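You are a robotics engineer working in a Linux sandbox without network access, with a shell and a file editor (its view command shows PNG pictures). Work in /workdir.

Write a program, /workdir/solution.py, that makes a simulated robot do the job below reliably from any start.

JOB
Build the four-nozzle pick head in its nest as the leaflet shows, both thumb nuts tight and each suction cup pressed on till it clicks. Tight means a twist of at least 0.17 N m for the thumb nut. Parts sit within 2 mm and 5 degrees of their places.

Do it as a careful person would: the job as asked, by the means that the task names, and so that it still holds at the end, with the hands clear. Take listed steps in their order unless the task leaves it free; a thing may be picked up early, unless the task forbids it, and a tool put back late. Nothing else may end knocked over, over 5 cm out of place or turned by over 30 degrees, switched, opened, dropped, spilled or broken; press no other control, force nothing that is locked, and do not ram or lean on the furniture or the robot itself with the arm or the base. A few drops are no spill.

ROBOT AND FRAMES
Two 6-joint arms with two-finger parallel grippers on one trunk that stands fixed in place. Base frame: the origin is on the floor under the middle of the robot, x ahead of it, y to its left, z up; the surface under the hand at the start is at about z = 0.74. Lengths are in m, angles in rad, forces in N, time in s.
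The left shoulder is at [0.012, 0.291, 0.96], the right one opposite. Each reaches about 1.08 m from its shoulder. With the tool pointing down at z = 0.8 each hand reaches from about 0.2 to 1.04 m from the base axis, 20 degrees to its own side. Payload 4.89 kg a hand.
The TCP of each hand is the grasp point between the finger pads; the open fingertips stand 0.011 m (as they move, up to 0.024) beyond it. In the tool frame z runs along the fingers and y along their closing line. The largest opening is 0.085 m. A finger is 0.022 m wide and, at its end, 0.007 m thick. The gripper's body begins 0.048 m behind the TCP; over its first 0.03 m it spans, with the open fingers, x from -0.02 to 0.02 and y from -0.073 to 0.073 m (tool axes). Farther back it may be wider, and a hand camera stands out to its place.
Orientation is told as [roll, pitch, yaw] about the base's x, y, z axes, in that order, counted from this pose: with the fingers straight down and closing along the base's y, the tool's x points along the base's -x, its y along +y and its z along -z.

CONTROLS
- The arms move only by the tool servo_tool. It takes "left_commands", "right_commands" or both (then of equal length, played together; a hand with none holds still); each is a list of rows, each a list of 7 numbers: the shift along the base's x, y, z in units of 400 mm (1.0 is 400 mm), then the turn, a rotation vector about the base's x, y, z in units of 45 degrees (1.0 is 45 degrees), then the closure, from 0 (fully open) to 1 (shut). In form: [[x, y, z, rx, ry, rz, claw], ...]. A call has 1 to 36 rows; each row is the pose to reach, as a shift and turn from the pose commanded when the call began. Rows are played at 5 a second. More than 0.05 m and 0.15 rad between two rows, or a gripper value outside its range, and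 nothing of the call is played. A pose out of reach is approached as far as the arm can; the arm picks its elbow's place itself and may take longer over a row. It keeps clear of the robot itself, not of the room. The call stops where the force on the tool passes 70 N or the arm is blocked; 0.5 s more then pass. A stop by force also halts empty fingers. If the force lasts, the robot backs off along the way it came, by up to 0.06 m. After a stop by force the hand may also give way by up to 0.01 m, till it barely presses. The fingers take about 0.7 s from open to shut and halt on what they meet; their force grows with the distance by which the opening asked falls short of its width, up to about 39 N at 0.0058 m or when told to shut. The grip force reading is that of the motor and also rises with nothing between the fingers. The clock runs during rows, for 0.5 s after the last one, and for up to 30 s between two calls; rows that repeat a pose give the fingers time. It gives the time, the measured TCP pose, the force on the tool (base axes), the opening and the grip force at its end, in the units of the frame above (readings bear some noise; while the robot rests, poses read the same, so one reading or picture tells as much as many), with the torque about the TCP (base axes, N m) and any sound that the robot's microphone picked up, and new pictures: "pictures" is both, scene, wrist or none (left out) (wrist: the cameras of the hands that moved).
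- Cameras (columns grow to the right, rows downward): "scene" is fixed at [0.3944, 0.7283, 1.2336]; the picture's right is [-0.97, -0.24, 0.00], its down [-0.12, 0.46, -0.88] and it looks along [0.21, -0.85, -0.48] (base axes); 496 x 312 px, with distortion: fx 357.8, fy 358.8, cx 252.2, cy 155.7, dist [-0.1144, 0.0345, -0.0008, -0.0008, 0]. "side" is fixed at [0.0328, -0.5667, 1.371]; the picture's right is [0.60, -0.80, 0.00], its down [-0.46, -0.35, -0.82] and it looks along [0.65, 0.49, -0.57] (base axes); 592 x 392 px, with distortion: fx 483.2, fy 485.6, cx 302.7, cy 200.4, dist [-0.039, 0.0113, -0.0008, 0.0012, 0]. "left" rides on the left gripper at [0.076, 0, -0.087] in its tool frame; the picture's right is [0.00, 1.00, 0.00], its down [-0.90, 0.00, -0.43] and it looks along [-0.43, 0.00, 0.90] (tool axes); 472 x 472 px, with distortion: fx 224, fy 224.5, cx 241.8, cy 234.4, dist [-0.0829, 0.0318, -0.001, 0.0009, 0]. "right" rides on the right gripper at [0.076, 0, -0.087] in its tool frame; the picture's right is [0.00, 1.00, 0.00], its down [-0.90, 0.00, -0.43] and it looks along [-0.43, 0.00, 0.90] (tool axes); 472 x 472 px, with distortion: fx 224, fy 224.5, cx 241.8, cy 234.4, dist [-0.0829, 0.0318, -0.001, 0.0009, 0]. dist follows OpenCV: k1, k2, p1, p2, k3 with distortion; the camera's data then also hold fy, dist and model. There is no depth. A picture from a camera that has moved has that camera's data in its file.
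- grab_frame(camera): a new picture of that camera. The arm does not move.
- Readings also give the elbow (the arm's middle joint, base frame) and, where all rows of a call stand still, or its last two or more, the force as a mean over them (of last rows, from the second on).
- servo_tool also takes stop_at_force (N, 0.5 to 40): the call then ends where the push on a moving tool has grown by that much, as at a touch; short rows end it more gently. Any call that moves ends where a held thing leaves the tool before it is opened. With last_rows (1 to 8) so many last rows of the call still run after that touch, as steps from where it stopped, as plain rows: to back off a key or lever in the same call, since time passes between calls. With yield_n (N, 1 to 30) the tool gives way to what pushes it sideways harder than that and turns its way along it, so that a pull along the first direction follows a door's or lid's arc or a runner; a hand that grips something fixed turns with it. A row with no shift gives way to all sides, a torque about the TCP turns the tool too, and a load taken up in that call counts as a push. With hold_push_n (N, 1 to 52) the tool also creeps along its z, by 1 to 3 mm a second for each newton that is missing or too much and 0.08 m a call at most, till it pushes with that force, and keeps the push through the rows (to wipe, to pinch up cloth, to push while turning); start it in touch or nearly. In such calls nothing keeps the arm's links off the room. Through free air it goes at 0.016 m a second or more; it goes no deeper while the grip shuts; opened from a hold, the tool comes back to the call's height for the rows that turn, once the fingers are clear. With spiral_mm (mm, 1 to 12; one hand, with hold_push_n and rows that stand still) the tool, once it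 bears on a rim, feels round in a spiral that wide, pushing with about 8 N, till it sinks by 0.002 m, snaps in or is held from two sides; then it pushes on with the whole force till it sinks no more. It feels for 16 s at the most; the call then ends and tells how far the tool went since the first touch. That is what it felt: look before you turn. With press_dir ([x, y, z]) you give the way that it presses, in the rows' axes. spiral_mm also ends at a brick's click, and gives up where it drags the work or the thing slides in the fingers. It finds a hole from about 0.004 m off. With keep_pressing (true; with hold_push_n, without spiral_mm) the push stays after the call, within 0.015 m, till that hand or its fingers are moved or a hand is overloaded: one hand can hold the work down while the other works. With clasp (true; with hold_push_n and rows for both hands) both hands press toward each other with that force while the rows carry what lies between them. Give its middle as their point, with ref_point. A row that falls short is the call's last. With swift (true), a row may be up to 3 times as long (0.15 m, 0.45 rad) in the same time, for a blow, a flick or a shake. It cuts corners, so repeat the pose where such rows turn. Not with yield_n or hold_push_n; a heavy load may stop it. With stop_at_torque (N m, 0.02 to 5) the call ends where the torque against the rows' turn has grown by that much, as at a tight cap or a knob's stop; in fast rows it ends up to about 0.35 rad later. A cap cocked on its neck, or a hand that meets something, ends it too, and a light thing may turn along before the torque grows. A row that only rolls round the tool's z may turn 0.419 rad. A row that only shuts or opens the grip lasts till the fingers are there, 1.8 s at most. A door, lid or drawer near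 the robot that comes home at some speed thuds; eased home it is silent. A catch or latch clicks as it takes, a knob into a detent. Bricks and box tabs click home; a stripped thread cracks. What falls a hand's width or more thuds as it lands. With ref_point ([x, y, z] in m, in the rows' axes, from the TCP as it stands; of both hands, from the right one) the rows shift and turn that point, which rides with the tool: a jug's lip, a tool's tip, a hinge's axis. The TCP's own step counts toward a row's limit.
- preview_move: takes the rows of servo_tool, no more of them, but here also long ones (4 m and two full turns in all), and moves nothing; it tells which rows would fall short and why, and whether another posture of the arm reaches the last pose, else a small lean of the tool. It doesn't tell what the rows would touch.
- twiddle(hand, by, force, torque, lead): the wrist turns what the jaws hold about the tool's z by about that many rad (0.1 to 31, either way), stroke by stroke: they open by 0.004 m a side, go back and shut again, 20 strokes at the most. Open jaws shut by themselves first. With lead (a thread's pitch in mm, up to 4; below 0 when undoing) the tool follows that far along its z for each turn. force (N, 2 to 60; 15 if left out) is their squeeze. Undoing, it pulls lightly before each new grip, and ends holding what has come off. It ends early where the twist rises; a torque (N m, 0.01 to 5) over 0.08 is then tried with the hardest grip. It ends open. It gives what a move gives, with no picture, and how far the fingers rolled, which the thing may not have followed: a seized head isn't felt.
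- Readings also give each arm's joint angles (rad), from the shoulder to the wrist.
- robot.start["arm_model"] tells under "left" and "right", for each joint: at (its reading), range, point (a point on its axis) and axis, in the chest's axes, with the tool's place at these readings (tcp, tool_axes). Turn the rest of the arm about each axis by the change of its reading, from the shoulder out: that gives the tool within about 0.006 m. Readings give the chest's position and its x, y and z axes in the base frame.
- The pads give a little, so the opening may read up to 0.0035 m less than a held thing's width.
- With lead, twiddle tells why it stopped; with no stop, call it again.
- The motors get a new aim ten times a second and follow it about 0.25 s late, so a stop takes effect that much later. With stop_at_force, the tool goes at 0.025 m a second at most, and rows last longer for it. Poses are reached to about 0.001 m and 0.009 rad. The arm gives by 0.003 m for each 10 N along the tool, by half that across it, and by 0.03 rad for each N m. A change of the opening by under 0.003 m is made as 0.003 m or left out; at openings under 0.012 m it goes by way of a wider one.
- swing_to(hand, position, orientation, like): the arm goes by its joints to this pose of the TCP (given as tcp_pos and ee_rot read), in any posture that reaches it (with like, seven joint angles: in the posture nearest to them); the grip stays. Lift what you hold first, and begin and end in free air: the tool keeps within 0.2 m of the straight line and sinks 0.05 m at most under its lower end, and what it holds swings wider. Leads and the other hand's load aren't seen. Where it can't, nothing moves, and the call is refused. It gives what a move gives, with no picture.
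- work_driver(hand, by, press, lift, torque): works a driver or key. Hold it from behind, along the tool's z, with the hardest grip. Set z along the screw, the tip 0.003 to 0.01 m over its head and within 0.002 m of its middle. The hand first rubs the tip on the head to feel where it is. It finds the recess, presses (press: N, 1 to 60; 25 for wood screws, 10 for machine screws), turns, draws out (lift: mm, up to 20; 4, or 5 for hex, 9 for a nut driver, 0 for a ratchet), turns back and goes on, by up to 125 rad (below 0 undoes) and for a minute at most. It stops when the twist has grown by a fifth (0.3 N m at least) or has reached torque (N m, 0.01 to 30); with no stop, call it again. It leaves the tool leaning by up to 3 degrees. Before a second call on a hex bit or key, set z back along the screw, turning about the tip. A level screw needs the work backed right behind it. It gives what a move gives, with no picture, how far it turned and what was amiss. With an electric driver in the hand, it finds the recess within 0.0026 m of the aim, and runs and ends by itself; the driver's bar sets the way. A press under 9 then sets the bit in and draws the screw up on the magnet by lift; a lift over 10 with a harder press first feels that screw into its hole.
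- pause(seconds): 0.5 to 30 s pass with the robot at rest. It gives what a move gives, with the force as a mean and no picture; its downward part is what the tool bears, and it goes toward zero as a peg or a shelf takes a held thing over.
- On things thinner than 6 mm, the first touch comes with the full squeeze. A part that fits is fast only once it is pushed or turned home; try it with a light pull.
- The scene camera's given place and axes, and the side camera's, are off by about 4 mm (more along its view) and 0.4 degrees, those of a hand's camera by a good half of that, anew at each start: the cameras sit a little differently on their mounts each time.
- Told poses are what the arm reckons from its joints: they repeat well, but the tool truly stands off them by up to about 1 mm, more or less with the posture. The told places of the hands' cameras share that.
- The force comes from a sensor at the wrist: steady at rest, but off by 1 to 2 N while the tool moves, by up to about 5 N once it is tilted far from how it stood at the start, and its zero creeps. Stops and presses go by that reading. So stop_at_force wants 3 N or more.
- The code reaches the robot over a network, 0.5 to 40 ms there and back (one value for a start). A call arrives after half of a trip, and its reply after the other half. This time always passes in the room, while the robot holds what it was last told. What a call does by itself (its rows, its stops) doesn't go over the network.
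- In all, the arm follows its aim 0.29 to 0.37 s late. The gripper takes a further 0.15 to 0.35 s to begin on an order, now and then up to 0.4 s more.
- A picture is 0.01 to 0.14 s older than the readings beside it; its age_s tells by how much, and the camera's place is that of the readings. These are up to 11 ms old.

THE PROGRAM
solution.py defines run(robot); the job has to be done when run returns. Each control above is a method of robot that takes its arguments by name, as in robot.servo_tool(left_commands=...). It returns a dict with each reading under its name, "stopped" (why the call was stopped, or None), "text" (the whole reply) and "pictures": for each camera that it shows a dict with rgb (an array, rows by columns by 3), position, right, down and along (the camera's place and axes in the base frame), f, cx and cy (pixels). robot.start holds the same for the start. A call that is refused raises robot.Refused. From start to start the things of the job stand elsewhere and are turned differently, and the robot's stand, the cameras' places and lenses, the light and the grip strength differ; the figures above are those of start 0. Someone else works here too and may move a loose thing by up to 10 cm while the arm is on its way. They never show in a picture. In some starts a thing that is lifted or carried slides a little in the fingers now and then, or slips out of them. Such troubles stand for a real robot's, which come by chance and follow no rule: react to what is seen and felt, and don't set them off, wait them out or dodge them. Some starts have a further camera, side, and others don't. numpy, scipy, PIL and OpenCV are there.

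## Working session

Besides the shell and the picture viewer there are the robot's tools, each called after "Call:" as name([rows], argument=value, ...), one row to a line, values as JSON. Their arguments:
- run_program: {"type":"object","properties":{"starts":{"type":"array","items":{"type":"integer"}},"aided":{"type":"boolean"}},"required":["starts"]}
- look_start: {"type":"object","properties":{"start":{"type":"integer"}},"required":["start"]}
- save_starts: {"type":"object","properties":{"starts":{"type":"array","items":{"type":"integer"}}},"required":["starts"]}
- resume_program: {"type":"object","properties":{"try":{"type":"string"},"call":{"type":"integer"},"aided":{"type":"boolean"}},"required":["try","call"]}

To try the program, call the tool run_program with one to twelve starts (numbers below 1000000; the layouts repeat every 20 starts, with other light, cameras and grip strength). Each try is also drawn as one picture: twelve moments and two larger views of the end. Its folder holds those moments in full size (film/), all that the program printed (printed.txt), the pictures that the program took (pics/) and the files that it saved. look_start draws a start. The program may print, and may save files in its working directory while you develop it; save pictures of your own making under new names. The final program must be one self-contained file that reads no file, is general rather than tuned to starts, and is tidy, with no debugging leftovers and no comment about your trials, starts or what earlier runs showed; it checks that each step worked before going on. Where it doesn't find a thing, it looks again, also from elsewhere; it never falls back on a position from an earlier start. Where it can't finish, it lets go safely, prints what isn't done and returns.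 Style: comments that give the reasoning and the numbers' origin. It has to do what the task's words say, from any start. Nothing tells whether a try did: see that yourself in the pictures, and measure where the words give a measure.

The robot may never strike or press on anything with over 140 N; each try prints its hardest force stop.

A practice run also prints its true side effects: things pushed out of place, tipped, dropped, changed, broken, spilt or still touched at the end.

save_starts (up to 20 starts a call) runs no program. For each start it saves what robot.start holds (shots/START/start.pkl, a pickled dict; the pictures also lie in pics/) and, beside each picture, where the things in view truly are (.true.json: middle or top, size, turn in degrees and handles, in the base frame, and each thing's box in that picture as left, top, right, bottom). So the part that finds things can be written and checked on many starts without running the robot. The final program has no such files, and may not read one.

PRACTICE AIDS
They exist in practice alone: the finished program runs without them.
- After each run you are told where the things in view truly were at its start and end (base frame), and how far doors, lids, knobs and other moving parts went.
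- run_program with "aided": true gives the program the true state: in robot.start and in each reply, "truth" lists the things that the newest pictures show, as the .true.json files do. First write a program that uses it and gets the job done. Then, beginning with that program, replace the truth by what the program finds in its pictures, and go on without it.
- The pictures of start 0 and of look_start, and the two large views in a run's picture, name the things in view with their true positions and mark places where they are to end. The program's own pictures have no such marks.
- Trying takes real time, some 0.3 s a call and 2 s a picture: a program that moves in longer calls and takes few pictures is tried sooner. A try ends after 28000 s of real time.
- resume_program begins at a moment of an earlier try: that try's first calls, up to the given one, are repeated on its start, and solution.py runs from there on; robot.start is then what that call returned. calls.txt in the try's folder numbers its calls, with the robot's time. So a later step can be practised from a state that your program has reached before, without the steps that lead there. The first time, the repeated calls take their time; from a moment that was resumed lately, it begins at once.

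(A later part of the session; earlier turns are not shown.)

View /workdir/v/side_0.png

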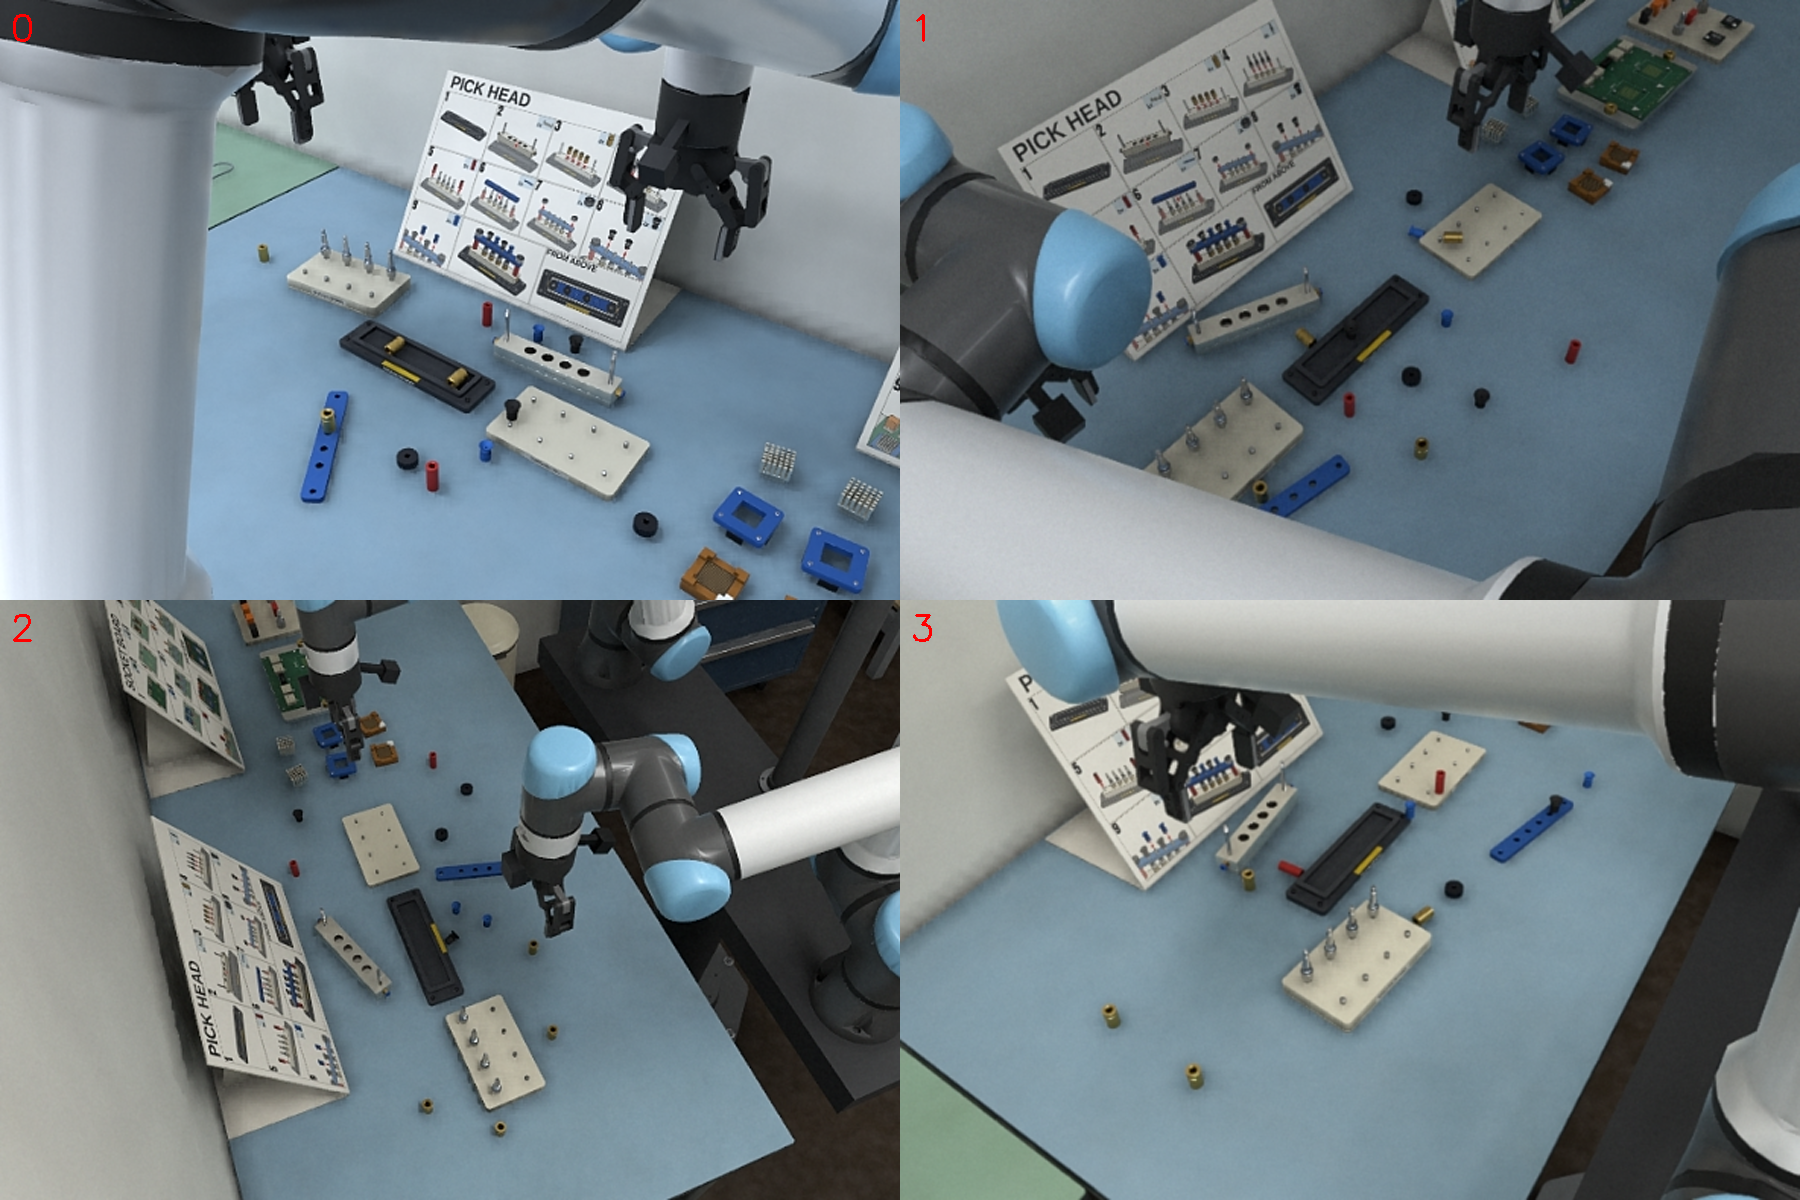

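View /workdir/v/side_1.png

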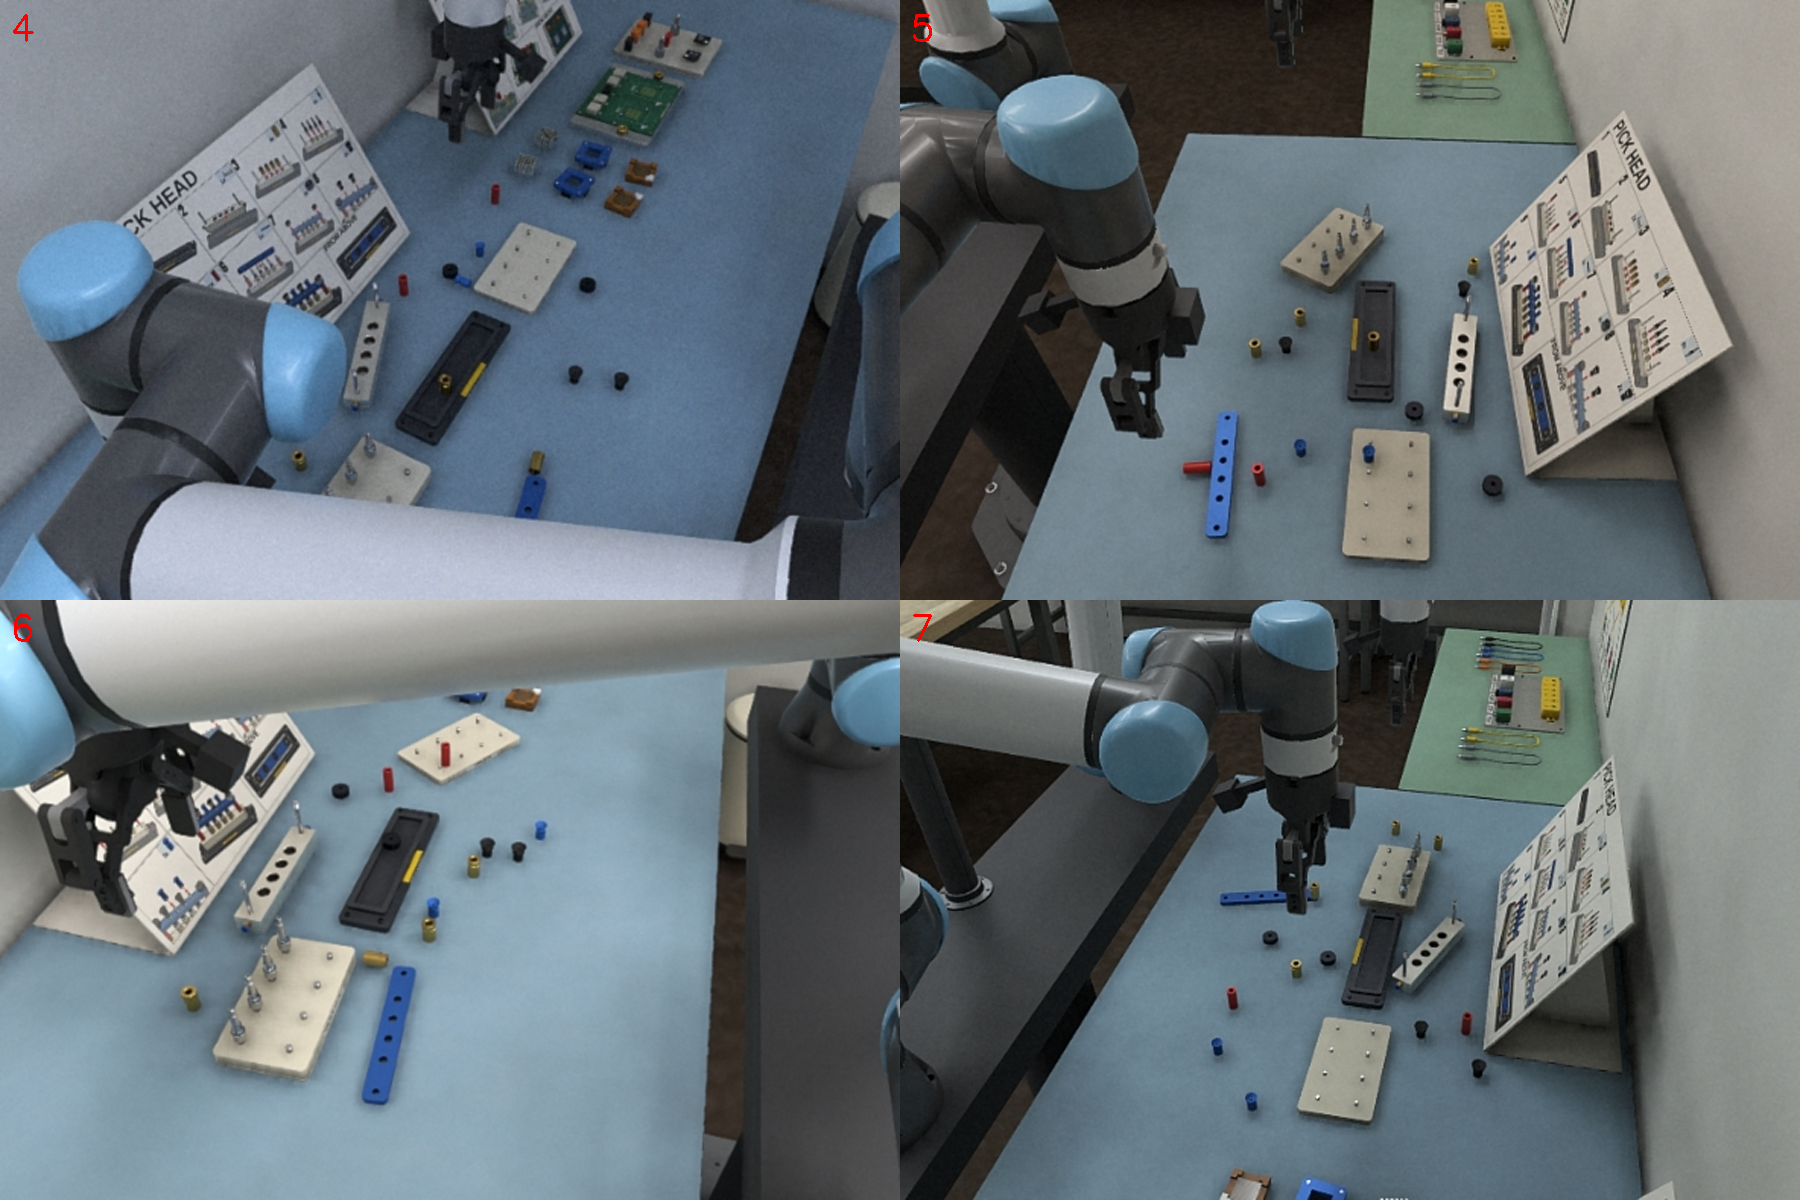

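```bash
mkdir -p /workdir/src; cd /workdir; cat > src/base0.py <<'E'
import numpy as np, cv2, time, pickle, os, sys
from scipy.spatial.transform import Rotation as Rot
R0=np.diag([-1.,1.,-1.])
def Rof(rpy): return Rot.from_euler('xyz',rpy).as_matrix()@R0
class Arm:
    def __init__(s,robot,side):
        s.r=robot; s.side=side; s.last=robot.start
        s.p=np.array(s.last[side+'_tcp_pos'],float); s.R=Rof(s.last[side+'_ee_rot']); s.c=0.0
        g=s.last[side+'_finger_gap']
        if g<0.08: s.c=1.0
    def go(s,p=None,R=None,c=None,step=0.04,astep=0.13,hold=0,n=None,**kw):
        p=s.p if p is None else np.array(p,float); R=s.R if R is None else R; c=s.c if c is None else c
        while True:
            d=p-s.p; w=Rot.from_matrix(R@s.R.T).as_rotvec()
            N=n or max(1,int(np.ceil(max(np.linalg.norm(d)/step,np.linalg.norm(w)/astep))))
            m=min(N,36-hold)
            rows=[[*(d*k/N/0.4),*(w*k/N/(np.pi/4)),c] for k in range(1,m+1)]
            if m==N: rows+= [rows[-1]]*hold
            o=s.r.servo_tool(**{s.side+'_commands':[[float(x) for x in r] for r in rows]},**(kw if m==N else {}))
            s.last=o; s.c=c
            if o['stopped'] or 'hold_push_n' in kw:
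                print('STOP',o['stopped'])
                s.p=np.array(o[s.side+'_tcp_pos'],float); s.R=Rof(o[s.side+'_ee_rot']); return o
            s.p=s.p+d*m/N; s.R=Rot.from_rotvec(w*m/N).as_matrix()@s.R
            if m==N: return o
    def show(s,tag=''):
        o=s.last;k=s.side
        print(tag,'t',o['clock'],'cmd',s.p.round(4),'pos',o[k+'_tcp_pos'],o[k+'_ee_rot'],'F',o[k+'_contact_force'],'T',o[k+'_wrist_torque'],'gap',o[k+'_finger_gap'],o[k+'_gripper_force'],o['stopped'])
E
cat src/base0.py > solution.py; cat >> solution.py <<'E'
def run(robot):
    print(os.getcwd(),os.listdir('.'),os.cpu_count(),os.path.exists('/workdir/src'))
    print([m for m in dir(robot) if not m.startswith('_')])
    print(robot.start.get('truth'))
    L=Arm(robot,'left'); Rr=Arm(robot,'right')
    Rr.go([0.55,-0.45,1.05]); Rr.show()
    # leaflet: camera looks from the hand tilted forward
    for y,z,x in ((0.04,0.93,0.80),(-0.1,0.93,0.80),(-0.13,0.84,0.76),(-0.02,0.84,0.76),(0.06,0.86,0.76)):
        L.go([x-0.03,y,z+0.03],Rof([0,-0.75,0])); L.show()
        o=robot.grab_frame(camera='left')
    print(o['text'])
    L.go([0.62,-0.08,0.95],Rof([0,0,0]))
    for p in ([0.62,-0.08,0.84],[0.72,-0.218,0.85],[0.72,0.15,0.85],[0.5,-0.2,0.82],[0.48,-0.07,0.81]):
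        L.go(p); L.show(); o=robot.grab_frame(camera='left')
    print(o.keys()); print(o.get('truth'))
E
```

```text
(no output)
```

Call:
run_program(starts=[0], aided=true)

```text
start 0: the program ran to its end; ended at 23 s after 22 calls; force stops 0; side effects: none; picture: runs/002_start0/film.png
truly, at the start (base frame, m): manifold block middle [0.701, -0.218, 0.777], turned 92.0 degrees; guide bush middle [0.446, -0.06, 0.761], turned -105.0 degrees; nozzle shaft middle [0.706, 0.21, 0.777], turned -83.0 degrees; guide bush middle [0.601, -0.132, 0.758], turned -90.0 degrees; nozzle shaft middle [0.711, 0.168, 0.777], turned -83.0 degrees; guide bush middle [0.659, 0.308, 0.753], turned -163.0 degrees; nozzle shaft middle [0.716, 0.127, 0.777], turned -83.0 degrees; guide bush middle [0.602, -0.026, 0.758], turned -88.0 degrees; nozzle shaft middle [0.721, 0.085, 0.777], turned -83.0 degrees; spacer sleeve middle [0.457, -0.209, 0.757], turned -48.0 degrees; spacer sleeve middle [0.737, -0.082, 0.757], turned -39.0 degrees; keeper bar middle [0.43, -0.07, 0.744], turned -145.0 degrees; suction cup middle [0.592, -0.223, 0.76], turned -5.0 degrees; suction cup middle [0.527, -0.23, 0.751], turned 167.0 degrees; suction cup middle [0.76, -0.214, 0.751], turned 105.0 degrees; suction cup middle [0.751, -0.16, 0.751], turned 62.0 degrees
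truly, at the end (base frame, m): manifold block middle [0.701, -0.218, 0.777], turned 92.0 degrees; guide bush middle [0.446, -0.06, 0.761], turned -105.0 degrees; nozzle shaft middle [0.706, 0.21, 0.777], turned -83.0 degrees; guide bush middle [0.601, -0.132, 0.758], turned -90.0 degrees; nozzle shaft middle [0.711, 0.168, 0.777], turned -83.0 degrees; guide bush middle [0.659, 0.308, 0.753], turned -163.0 degrees; nozzle shaft middle [0.716, 0.127, 0.777], turned -83.0 degrees; guide bush middle [0.602, -0.026, 0.758], turned -88.0 degrees; nozzle shaft middle [0.721, 0.085, 0.777], turned -83.0 degrees; spacer sleeve middle [0.457, -0.209, 0.757], turned -48.0 degrees; spacer sleeve middle [0.737, -0.082, 0.757], turned -39.0 degrees; keeper bar middle [0.43, -0.07, 0.744], turned -145.0 degrees; suction cup middle [0.592, -0.223, 0.76], turned -5.0 degrees; suction cup middle [0.527, -0.23, 0.751], turned 167.0 degrees; suction cup middle [0.76, -0.214, 0.751], turned 105.0 degrees; suction cup middle [0.751, -0.16, 0.751], turned 62.0 degrees
22.6 cmd [ 0.48 -0.07  0.81] pos [0.4802, -0.0699, 0.8107] [-0.003, -0.004, 0.0] F [0.1, -0.3, -0.3] T [0.04, 0.0, 0.0] gap 0.0853 0.0 None
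dict_keys(['stopped', 'text', 'taken', 'truth', 'pictures'])
[{'name': 'manifold block', 'centre': [0.701, -0.218, 0.777], 'size': [0.186, 0.034, 0.074], 'yaw': 92.0, 'tilt': 0, 'foot_top_z': [0.74, 0.814]}, {'name': 'guide bush', 'centre': [0.446, -0.06, 0.761], 'size': [0.016, 0.016, 0.026], 'yaw': -105.0, 'tilt': 0, 'foot_top_z': [0.748, 0.774]}, {'name': 'nozzle shaft', 'centre': [0.706, 0.21, 0.777], 'size': [0.015, 0.015, 0.066], 'yaw': -83.0, 'tilt': 0, 'foot_top_z': [0.744, 0.81]}, {'name': 'guide bush', 'centre': [0.601, -0.132, 0.758], 'size': [0.016, 0.016, 0.026], 'yaw': -90.0, 'tilt': 90, 'foot_top_z': [0.747, 0.769]}, {'name': 'nozzle shaft', 'centre': [0.711, 0.168, 0.777], 'size': [0.015, 0.015, 0.066], 'yaw': -83.0, 'tilt': 0, 'foot_top_z': [0.744, 0.81]}, {'name': 'guide bush', 'centre': [0.659, 0.308, 0.753], 'size': [0.016, 0.016, 0.026], 'yaw': -163.0, 'tilt': 0, 'foot_top_z': [0.74, 0.766]}, {'name': 'nozzle shaft', 'centre': [0.716, 0.127, 0.777], 'size': [0.015, 0.015, 0.066], 'yaw': -83.0, 'tilt': 0, 'foot_top_z': [0.744, 0.81]}, {'name': 'guide bush', 'centre': [0.602, -0.026, 0.758], 'size': [0.016, 0.016, 0.026], 'yaw': -88.0, 'tilt': 90, 'foot_top_z': [0.747, 0.769]}, {'name': 'nozzle shaft', 'centre': [0.721, 0.085, 0.777], 'size': [0.015, 0.015, 0.066], 'yaw': -83.0, 'tilt': 0, 'foot_top_z': [0.744, 0.81]}, {'name': 'spacer sleeve', 'centre': [0.457, -0.209, 0.757], 'size': [0.014, 0.014, 0.034], 'yaw': -48.0, 'tilt': 0, 'foot_top_z': [0.74, 0.774]}, {'name': 'spacer sleeve', 'centre': [0.737, -0.082, 0.757], 'size': [0.014, 0.014, 0.034], 'yaw': -39.0, 'tilt': 0, 'foot_top_z': [0.74, 0.774]}, {'name': 'keeper bar', 'centre': [0.43, -0.07, 0.744], 'size': [0.172, 0.026, 0.008], 'yaw': -145.0, 'tilt': 0, 'foot_top_z': [0.74, 0.748]}, {'name':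 'suction cup', 'centre': [0.592, -0.223, 0.76], 'size': [0.02, 0.02, 0.021], 'yaw': -5.0, 'tilt': 0, 'foot_top_z': [0.75, 0.771]}, {'name': 'suction cup', 'centre': [0.527, -0.23, 0.751], 'size': [0.016, 0.016, 0.021], 'yaw': 167.0, 'tilt': 0, 'foot_top_z': [0.74, 0.761]}, {'name': 'suction cup', 'centre': [0.76, -0.214, 0.751], 'size': [0.02, 0.02, 0.021], 'yaw': 105.0, 'tilt': 0, 'foot_top_z': [0.74, 0.761]}, {'name': 'suction cup', 'centre': [0.751, -0.16, 0.751], 'size': [0.016, 0.016, 0.021], 'yaw': 62.0, 'tilt': 0, 'foot_top_z': [0.74, 0.761]}]
```

```bash
cd /workdir; ls -R runs | head -70; cut -c1-400 runs/002_start0/printed.txt; cat runs/002_start0/calls.txt | cut -c1-200
```

```text
runs:
002_start0

runs/002_start0:
calls.txt
film
film.png
pics
printed.txt
solution.py

runs/002_start0/film:
00_0s.png
01_0s.png
02_6s.png
03_6s.png
04_6s.png
05_12s.png
06_12s.png
07_18s.png
08_18s.png
09_18s.png
10_23s.png
11_23s.png

runs/002_start0/pics:
000_left.json
000_left.png
000_right.json
000_right.png
000_scene.json
000_scene.png
000_side.json
000_side.png
003_left.json
003_left.png
005_left.json
005_left.png
008_left.json
008_left.png
010_left.json
010_left.png
012_left.json
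012_left.png
016_left.json
016_left.png
018_left.json
018_left.png
021_left.json
021_left.png
023_left.json
023_left.png
025_left.json
025_left.png
/workdir/runs/002_start0 ['.link', 'solution.py', 'printed.txt', 'pics'] 2 True
['Refused', 'start']
[{'name': 'manifold block', 'centre': [0.701, -0.218, 0.777], 'size': [0.186, 0.034, 0.074], 'yaw': 92.0, 'tilt': 0, 'foot_top_z': [0.74, 0.814]}, {'name': 'guide bush', 'centre': [0.446, -0.06, 0.761], 'size': [0.016, 0.016, 0.026], 'yaw': -105.0, 'tilt': 0, 'foot_top_z': [0.748, 0.774]}, {'name': 'nozzle shaft', 'centre': [0.706, 0.21, 0.777], 'size': [0.015, 0.015, 0.066], 'yaw': -83.0, 'tilt':
 t 1.5 cmd [ 0.55 -0.45  1.05] pos [0.5501, -0.4507, 1.0503] [0.0, -0.005, 0.002] F [0.1, -0.2, 0.2] T [0.03, 0.05, 0.0] gap 0.0853 0.0 None
 t 3.5 cmd [0.77 0.04 0.96] pos [0.7691, 0.0395, 0.961] [-0.003, -0.747, 0.004] F [-2.1, 0.4, 0.9] T [-0.09, -0.1, -0.06] gap 0.0853 0.0 None
 t 5.0 cmd [ 0.77 -0.1   0.96] pos [0.77, -0.1001, 0.9599] [-0.002, -0.749, 0.005] F [-2.1, 0.7, 1.3] T [-0.12, -0.04, -0.09] gap 0.0853 0.0 None
 t 6.2 cmd [ 0.73 -0.13  0.87] pos [0.7299, -0.1302, 0.8705] [-0.003, -0.752, 0.005] F [-1.4, 0.1, 1.1] T [-0.05, 0.0, -0.02] gap 0.0853 0.1 None
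 t 7.5 cmd [ 0.73 -0.02  0.87] pos [0.7294, -0.0203, 0.8699] [-0.002, -0.752, -0.002] F [-1.5, 0.3, 0.1] T [-0.08, -0.14, -0.03] gap 0.0853 0.1 None
 t 8.8 cmd [0.73 0.06 0.89] pos [0.73, 0.06, 0.8901] [0.002, -0.752, -0.003] F [-1.7, 0.1, 0.7] T [-0.05, -0.09, -0.02] gap 0.0853 0.0 None
taken
 t 13.6 cmd [ 0.62 -0.08  0.84] pos [0.6198, -0.08, 0.8408] [0.0, -0.003, 0.0] F [0.2, -0.3, 0.5] T [0.03, 0.03, 0.0] gap 0.0853 0.0 None
 t 15.5 cmd [ 0.72  -0.218  0.85 ] pos [0.7191, -0.2171, 0.8495] [0.0, -0.003, 0.0] F [0.2, 0.3, -0.2] T [-0.06, 0.03, 0.0] gap 0.0853 0.0 None
 t 18.3 cmd [0.72 0.15 0.85] pos [0.7203, 0.1499, 0.8503] [-0.003, -0.003, 0.0] F [0.3, -0.2, 0.4] T [0.03, 0.05, 0.0] gap 0.0853 0.1 None
 t 21.1 cmd [ 0.5  -0.2   0.82] pos [0.4999, -0.2002, 0.8205] [0.002, -0.003, 0.0] F [0.1, -0.4, 0.0] T [0.04, 0.04, 0.0] gap 0.0853 0.1 None
 t 22.6 cmd [ 0.48 -0.07  0.81] pos [0.4802, -0.0699, 0.8107] [-0.003, -0.004, 0.0] F [0.1, -0.3, -0.3] T [0.04, 0.0, 0.0] gap 0.0853 0.0 None
dict_keys(['stopped', 'text', 'taken', 'truth', 'pictures'])
[{'name': 'manifold block', 'centre': [0.701, -0.218, 0.777], 'size': [0.186, 0.034, 0.074], 'yaw': 92.0, 'tilt': 0, 'foot_top_z': [0.74, 0.814]}, {'name': 'guide bush', 'centre': [0.446, -0.06, 0.761], 'size': [0.016, 0.016, 0.026], 'yaw': -105.0, 'tilt': 0, 'foot_top_z': [0.748, 0.774]}, {'name': 'nozzle shaft', 'centre': [0.706, 0.21, 0.777], 'size': [0.015, 0.015, 0.066], 'yaw': -83.0, 'tilt':
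1 1.5 s servo_tool
2 3.5 s servo_tool
3 3.5 s grab_frame
4 5.0 s servo_tool
5 5.0 s grab_frame
6 6.2 s servo_tool
7 6.3 s grab_frame
8 7.5 s servo_tool
9 7.5 s grab_frame
10 8.8 s servo_tool
11 8.8 s grab_frame
12 11.5 s servo_tool
13 13.6 s servo_tool
14 13.6 s grab_frame
15 15.5 s servo_tool
16 15.6 s grab_frame
17 18.3 s servo_tool
18 18.3 s grab_frame
19 21.1 s servo_tool
20 21.1 s grab_frame
21 22.6 s servo_tool
22 22.6 s grab_frame
```

```bash
cd /workdir; cat > mont.py <<'E'
import sys,cv2,numpy as np
# mont.py out scale cols [rot] [crop=x0,y0,x1,y1] files...
out,sc,cols=sys.argv[1],float(sys.argv[2]),int(sys.argv[3]); fs=sys.argv[4:]
rot=False;crop=None
while fs[0]=='rot' or fs[0].startswith('crop='):
    if fs[0]=='rot': rot=True
    else: crop=[int(x) for x in fs[0][5:].split(',')]
    fs=fs[1:]
ims=[]
for f in fs:
    im=cv2.imread(f)
    if crop: im=im[crop[1]:crop[3],crop[0]:crop[2]]
    if rot: im=im[::-1,::-1].copy()
    im=cv2.resize(im,None,fx=sc,fy=sc,interpolation=cv2.INTER_CUBIC if sc>=1 else cv2.INTER_AREA)
    cv2.putText(im,f.split('/')[-1][:-4],(4,14),0,0.45,(0,0,255),1)
    ims.append(im)
h=max(i.shape[0] for i in ims);w=max(i.shape[1] for i in ims)
ims=[cv2.copyMakeBorder(i,0,h-i.shape[0],0,w-i.shape[1],0) for i in ims]
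while len(ims)%cols: ims.append(np.zeros_like(ims[0]))
cv2.imwrite(out,np.vstack([np.hstack(ims[i:i+cols]) for i in range(0,len(ims),cols)]))
E
P=runs/002_start0/pics; python3 mont.py v/a.png 1.8 2 rot $P/003_left.png $P/005_left.png $P/008_left.png $P/010_left.png
```

```text
(no output)
```

View /workdir/v/a.png

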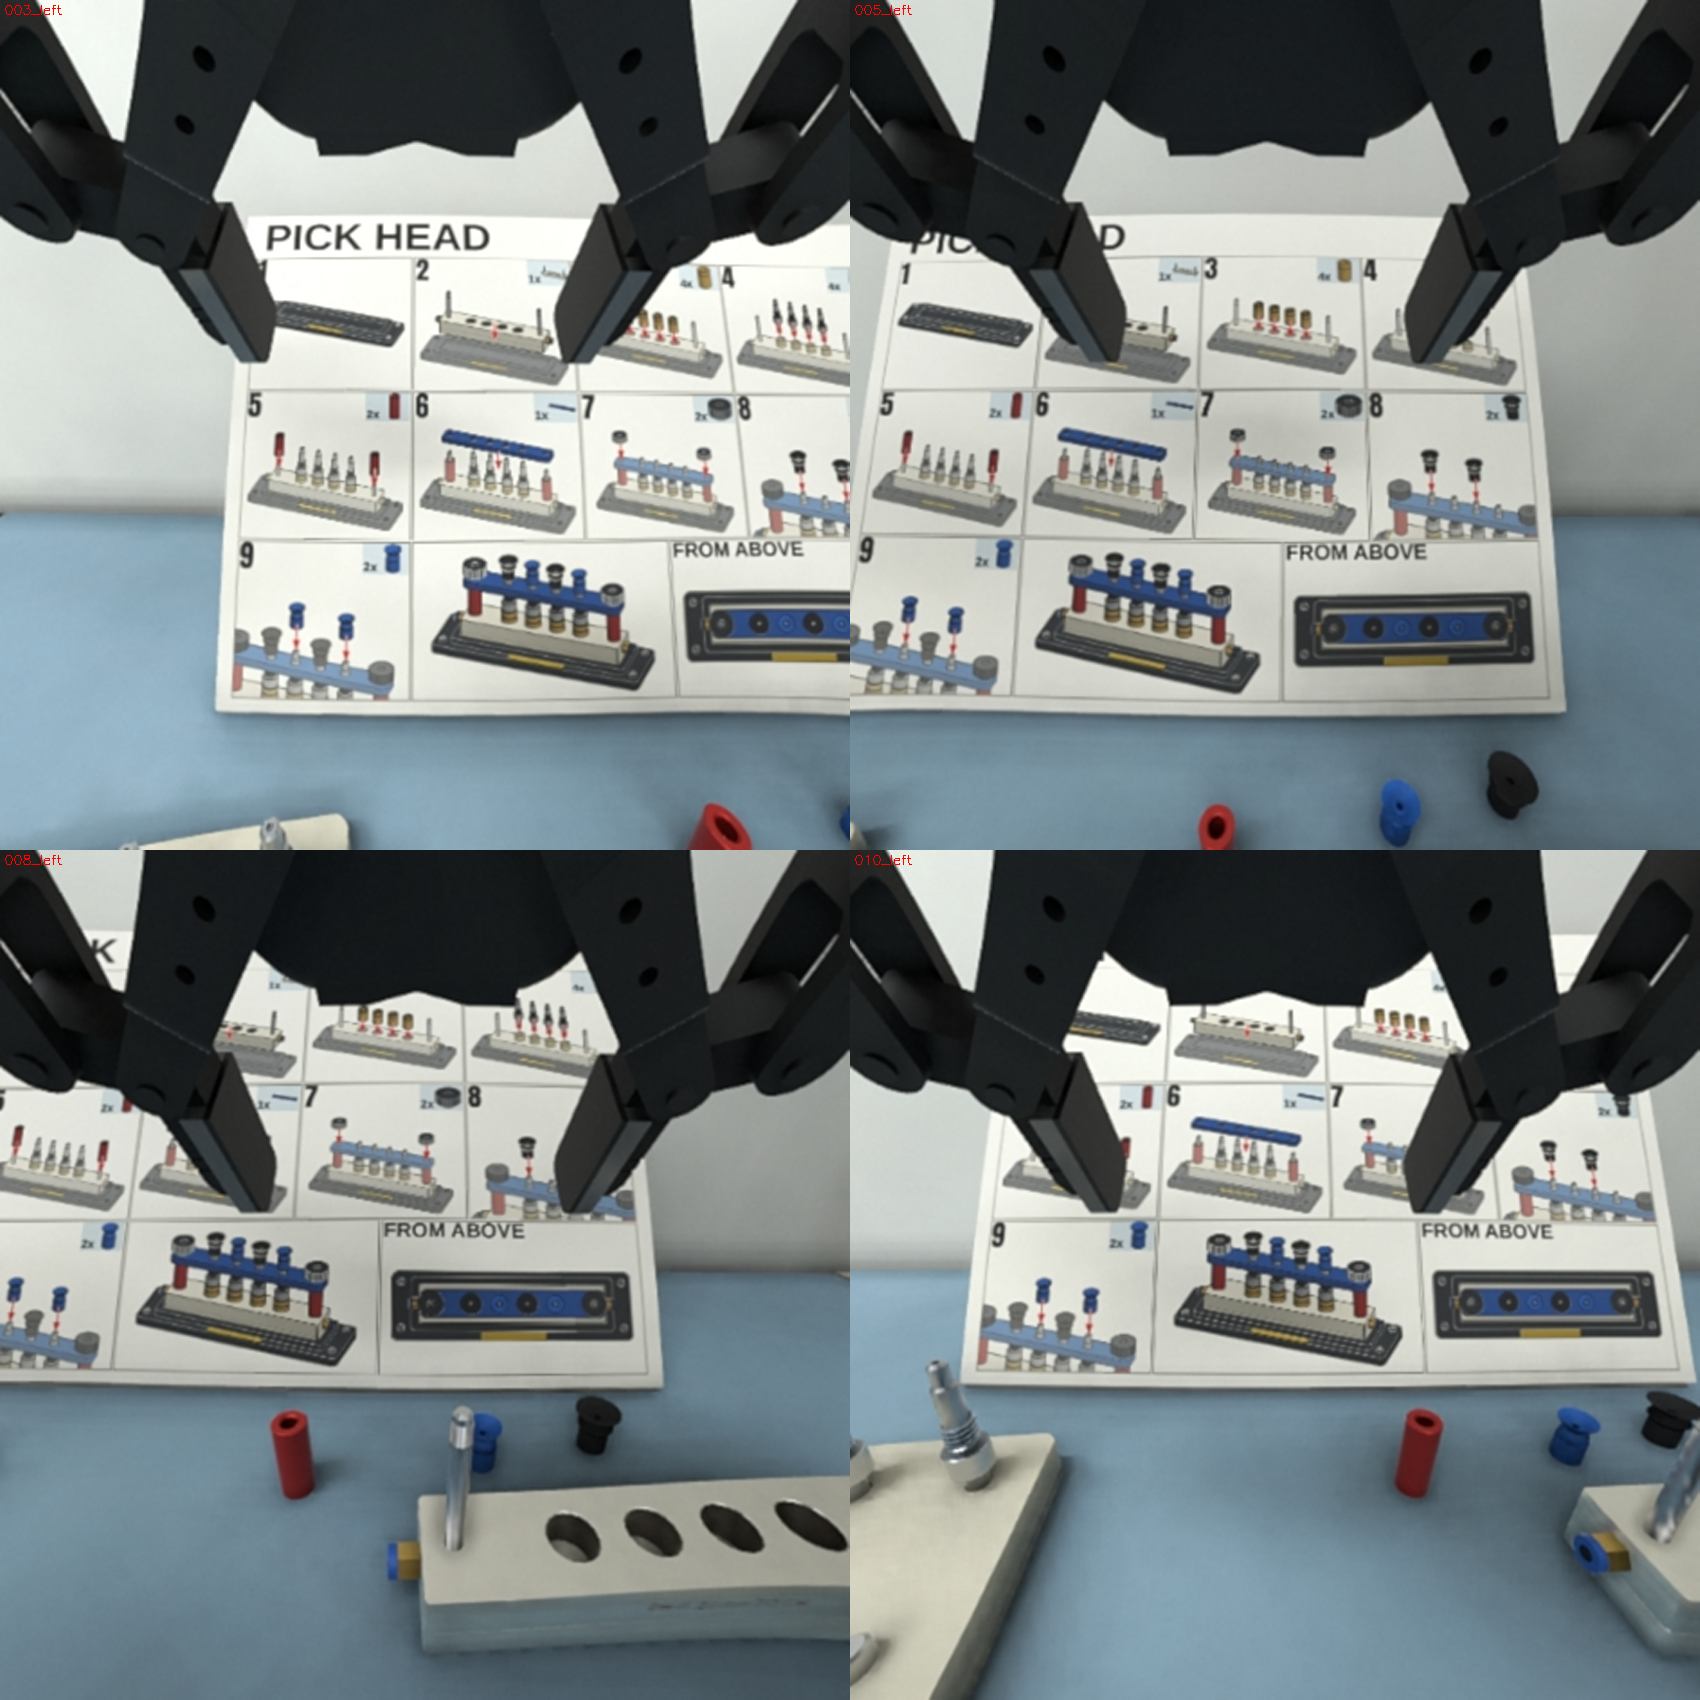

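```bash
cd /workdir; P=runs/002_start0/pics; python3 mont.py v/a.png 1.9 2 crop=0,0,472,340 $P/016_left.png $P/018_left.png $P/021_left.png $P/023_left.png
```

```text
(no output)
```

View /workdir/v/a.png

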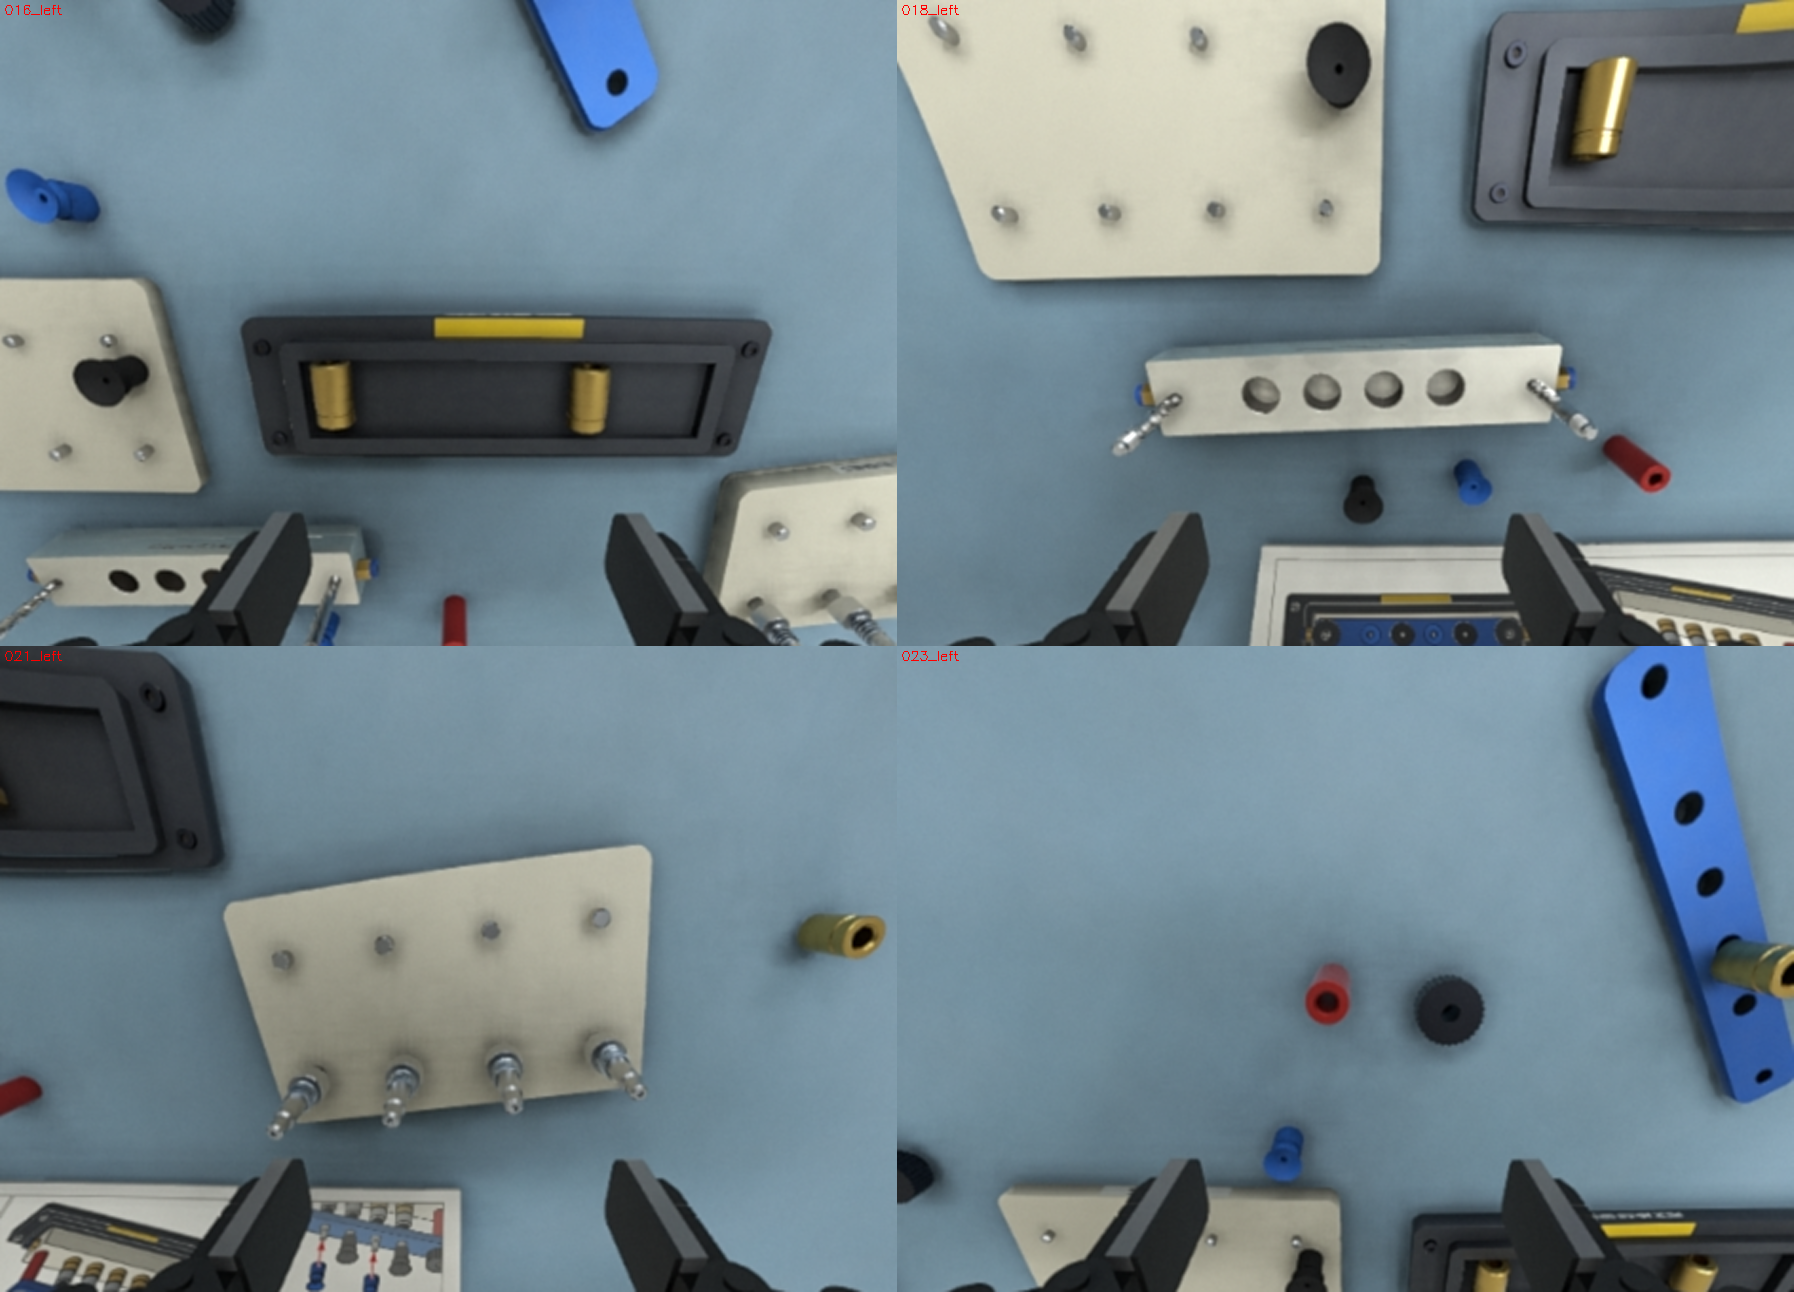

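```bash
cd /workdir; cat > t1.py <<'E'
import pickle,numpy as np,cv2
from scipy.spatial.transform import Rotation as Rot
np.set_printoptions(precision=4,suppress=True,linewidth=160)
R0=np.diag([-1.,1.,-1.])
ims=[]
for s in range(20):
    st=pickle.load(open(f'shots/{s}/start.pkl','rb'))
    for side in ('left','right'):
        p=st['pictures'][side]; R=Rot.from_euler('xyz',st[side+'_ee_rot']).as_matrix()@R0
        t=R.T@(p['position']-st[side+'_tcp_pos'])
        if s<6: print(s,side,t,R.T@p['along'],R.T@p['right'],p['f'],p['fy'],p['cx'],p['cy'],p['dist'],p['rgb'].shape)
    if s<20: ims.append(cv2.resize(st['pictures']['left']['rgb'][...,::-1],(300,300),interpolation=cv2.INTER_AREA))
print([ (pickle.load(open(f'shots/{s}/start.pkl','rb'))['pictures']['left']['f'],pickle.load(open(f'shots/{s}/start.pkl','rb'))['pictures']['left']['rgb'].shape[0]) for s in range(20)])
cv2.imwrite('v/a.png',np.vstack([np.hstack(ims[i:i+5]) for i in range(0,20,5)]))
st=pickle.load(open(f'shots/0/start.pkl','rb'))
for side in ('left','right'):
    m=st['arm_model'][side]; P=np.array(m['point']);A=np.array(m['axis']);q=m['at']
    # bring to q=0
    P=P.copy();A=A.copy();tcp=np.array(m['tcp']);T=np.array(m['tool_axes']).T
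    for j in range(6,-1,-1):
        if j==2: continue
        R=Rot.from_rotvec(-A[j]*q[j]).as_matrix()
        for k in range(j+1,7): P[k]=P[j]+R@(P[k]-P[j]);A[k]=R@A[k]
        tcp=P[j]+R@(tcp-P[j]);T=R@T
    print(side);print(np.hstack([P,A]));print(tcp);print(T)
E
python3 t1.py
```

```text
0 left [ 0.0745 -0.0001 -0.0869] [-0.4302 -0.0014  0.9027] [-0.001   1.      0.0011] 224.0 224.5 241.8 234.4 [-0.0829  0.0318 -0.001   0.0009  0.    ] (472, 472, 3)
0 right [ 0.0756  0.0012 -0.0871] [-0.4296 -0.0007  0.9031] [-0.0003  1.      0.0006] 224.0 224.5 241.8 234.4 [-0.0829  0.0318 -0.001   0.0009  0.    ] (472, 472, 3)
1 left [ 0.074  -0.0003 -0.0868] [-0.4309 -0.0007  0.9025] [0.0003 1.     0.0009] 224.0 224.5 241.8 234.4 [-0.0829  0.0318 -0.001   0.0009  0.    ] (472, 472, 3)
1 right [ 0.0759  0.0018 -0.0865] [-0.4313 -0.0004  0.9022] [0.0004 1.     0.0006] 224.0 224.5 241.8 234.4 [-0.0829  0.0318 -0.001   0.0009  0.    ] (472, 472, 3)
2 left [ 0.0744 -0.0007 -0.0866] [-0.4298 -0.0005  0.9029] [0.0008 1.     0.0009] 224.0 224.5 241.8 234.4 [-0.0829  0.0318 -0.001   0.0009  0.    ] (472, 472, 3)
2 right [ 0.0751  0.0012 -0.0866] [-0.4306 -0.0003  0.9025] [0.0014 1.     0.001 ] 224.0 224.5 241.8 234.4 [-0.0829  0.0318 -0.001   0.0009  0.    ] (472, 472, 3)
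3 left [ 0.0764  0.0012 -0.0866] [-0.4303  0.0001  0.9027] [0.0006 1.     0.0001] 224.0 224.5 241.8 234.4 [-0.0829  0.0318 -0.001   0.0009  0.    ] (472, 472, 3)
3 right [ 0.0772 -0.0006 -0.0866] [-0.4296 -0.0003  0.903 ] [0.0009 1.     0.0007] 224.0 224.5 241.8 234.4 [-0.0829  0.0318 -0.001   0.0009  0.    ] (472, 472, 3)
4 left [ 0.0749  0.0011 -0.087 ] [-0.429  -0.0003  0.9034] [-0.0001  1.      0.0003] 224.0 224.5 241.8 234.4 [-0.0829  0.0318 -0.001   0.0009  0.    ] (472, 472, 3)
4 right [ 0.0767  0.0004 -0.0868] [-0.4292  0.0001  0.9032] [0.0002 1.     0.    ] 224.0 224.5 241.8 234.4 [-0.0829  0.0318 -0.001   0.0009  0.    ] (472, 472, 3)
5 left [ 0.0745  0.     -0.0868] [-0.4303  0.0006  0.9027] [ 0.0012  1.     -0.0001] 224.0 224.5 241.8 234.4 [-0.0829  0.0318 -0.001   0.0009  0.    ] (472, 472, 3)
5 right [ 0.076   0.0015 -0.0865] [-0.4302  0.0008  0.9028] [ 0.0004  1.     -0.0007] 224.0 224.5 241.8 234.4 [-0.0829  0.0318 -0.001   0.0009  0.    ] (472, 472, 3)
[(224.0, 472), (224.0, 472), (224.0, 472), (224.0, 472), (224.0, 472), (224.0, 472), (224.0, 472), (224.0, 472), (224.0, 472), (224.0, 472), (224.0, 472), (224.0, 472), (224.0, 472), (224.0, 472), (224.0, 472), (224.0, 472), (224.0, 472), (224.0, 472), (224.0, 472), (224.0, 472)]
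left
[[ 0.06    0.42    0.      0.      0.     -1.    ]
 [ 0.06    0.282   0.     -0.0001  1.      0.    ]
 [ 0.06    0.282   0.      0.      0.      0.    ]
 [ 0.06    0.413   0.425  -0.0001  1.      0.    ]
 [ 0.06    0.413   0.817   0.0001 -1.     -0.    ]
 [ 0.0601  0.2859  0.817   1.      0.0001  0.0001]
 [ 0.1601  0.1859  0.817  -0.0001  1.      0.    ]]
[0.1601 0.0438 0.8169]
[[-1.      0.0001  0.0001]
 [-0.0001  0.     -1.    ]
 [-0.0001 -1.     -0.    ]]
right
[[ 0.06   -0.42    0.      0.      0.      1.    ]
 [ 0.06   -0.282   0.     -0.0001  1.      0.    ]
 [ 0.06   -0.282   0.      0.      0.      0.    ]
 [ 0.0601 -0.413   0.425  -0.0001  1.     -0.    ]
 [ 0.0601 -0.413   0.817   0.0001 -1.      0.    ]
 [ 0.0601 -0.286   0.817  -1.     -0.0001  0.0001]
 [ 0.1601 -0.1861  0.817  -0.0001  1.     -0.    ]]
[ 0.16   -0.044   0.8169]
[[-1.      0.0001 -0.0001]
 [-0.0001  0.      1.    ]
 [ 0.0001  1.     -0.    ]]
```

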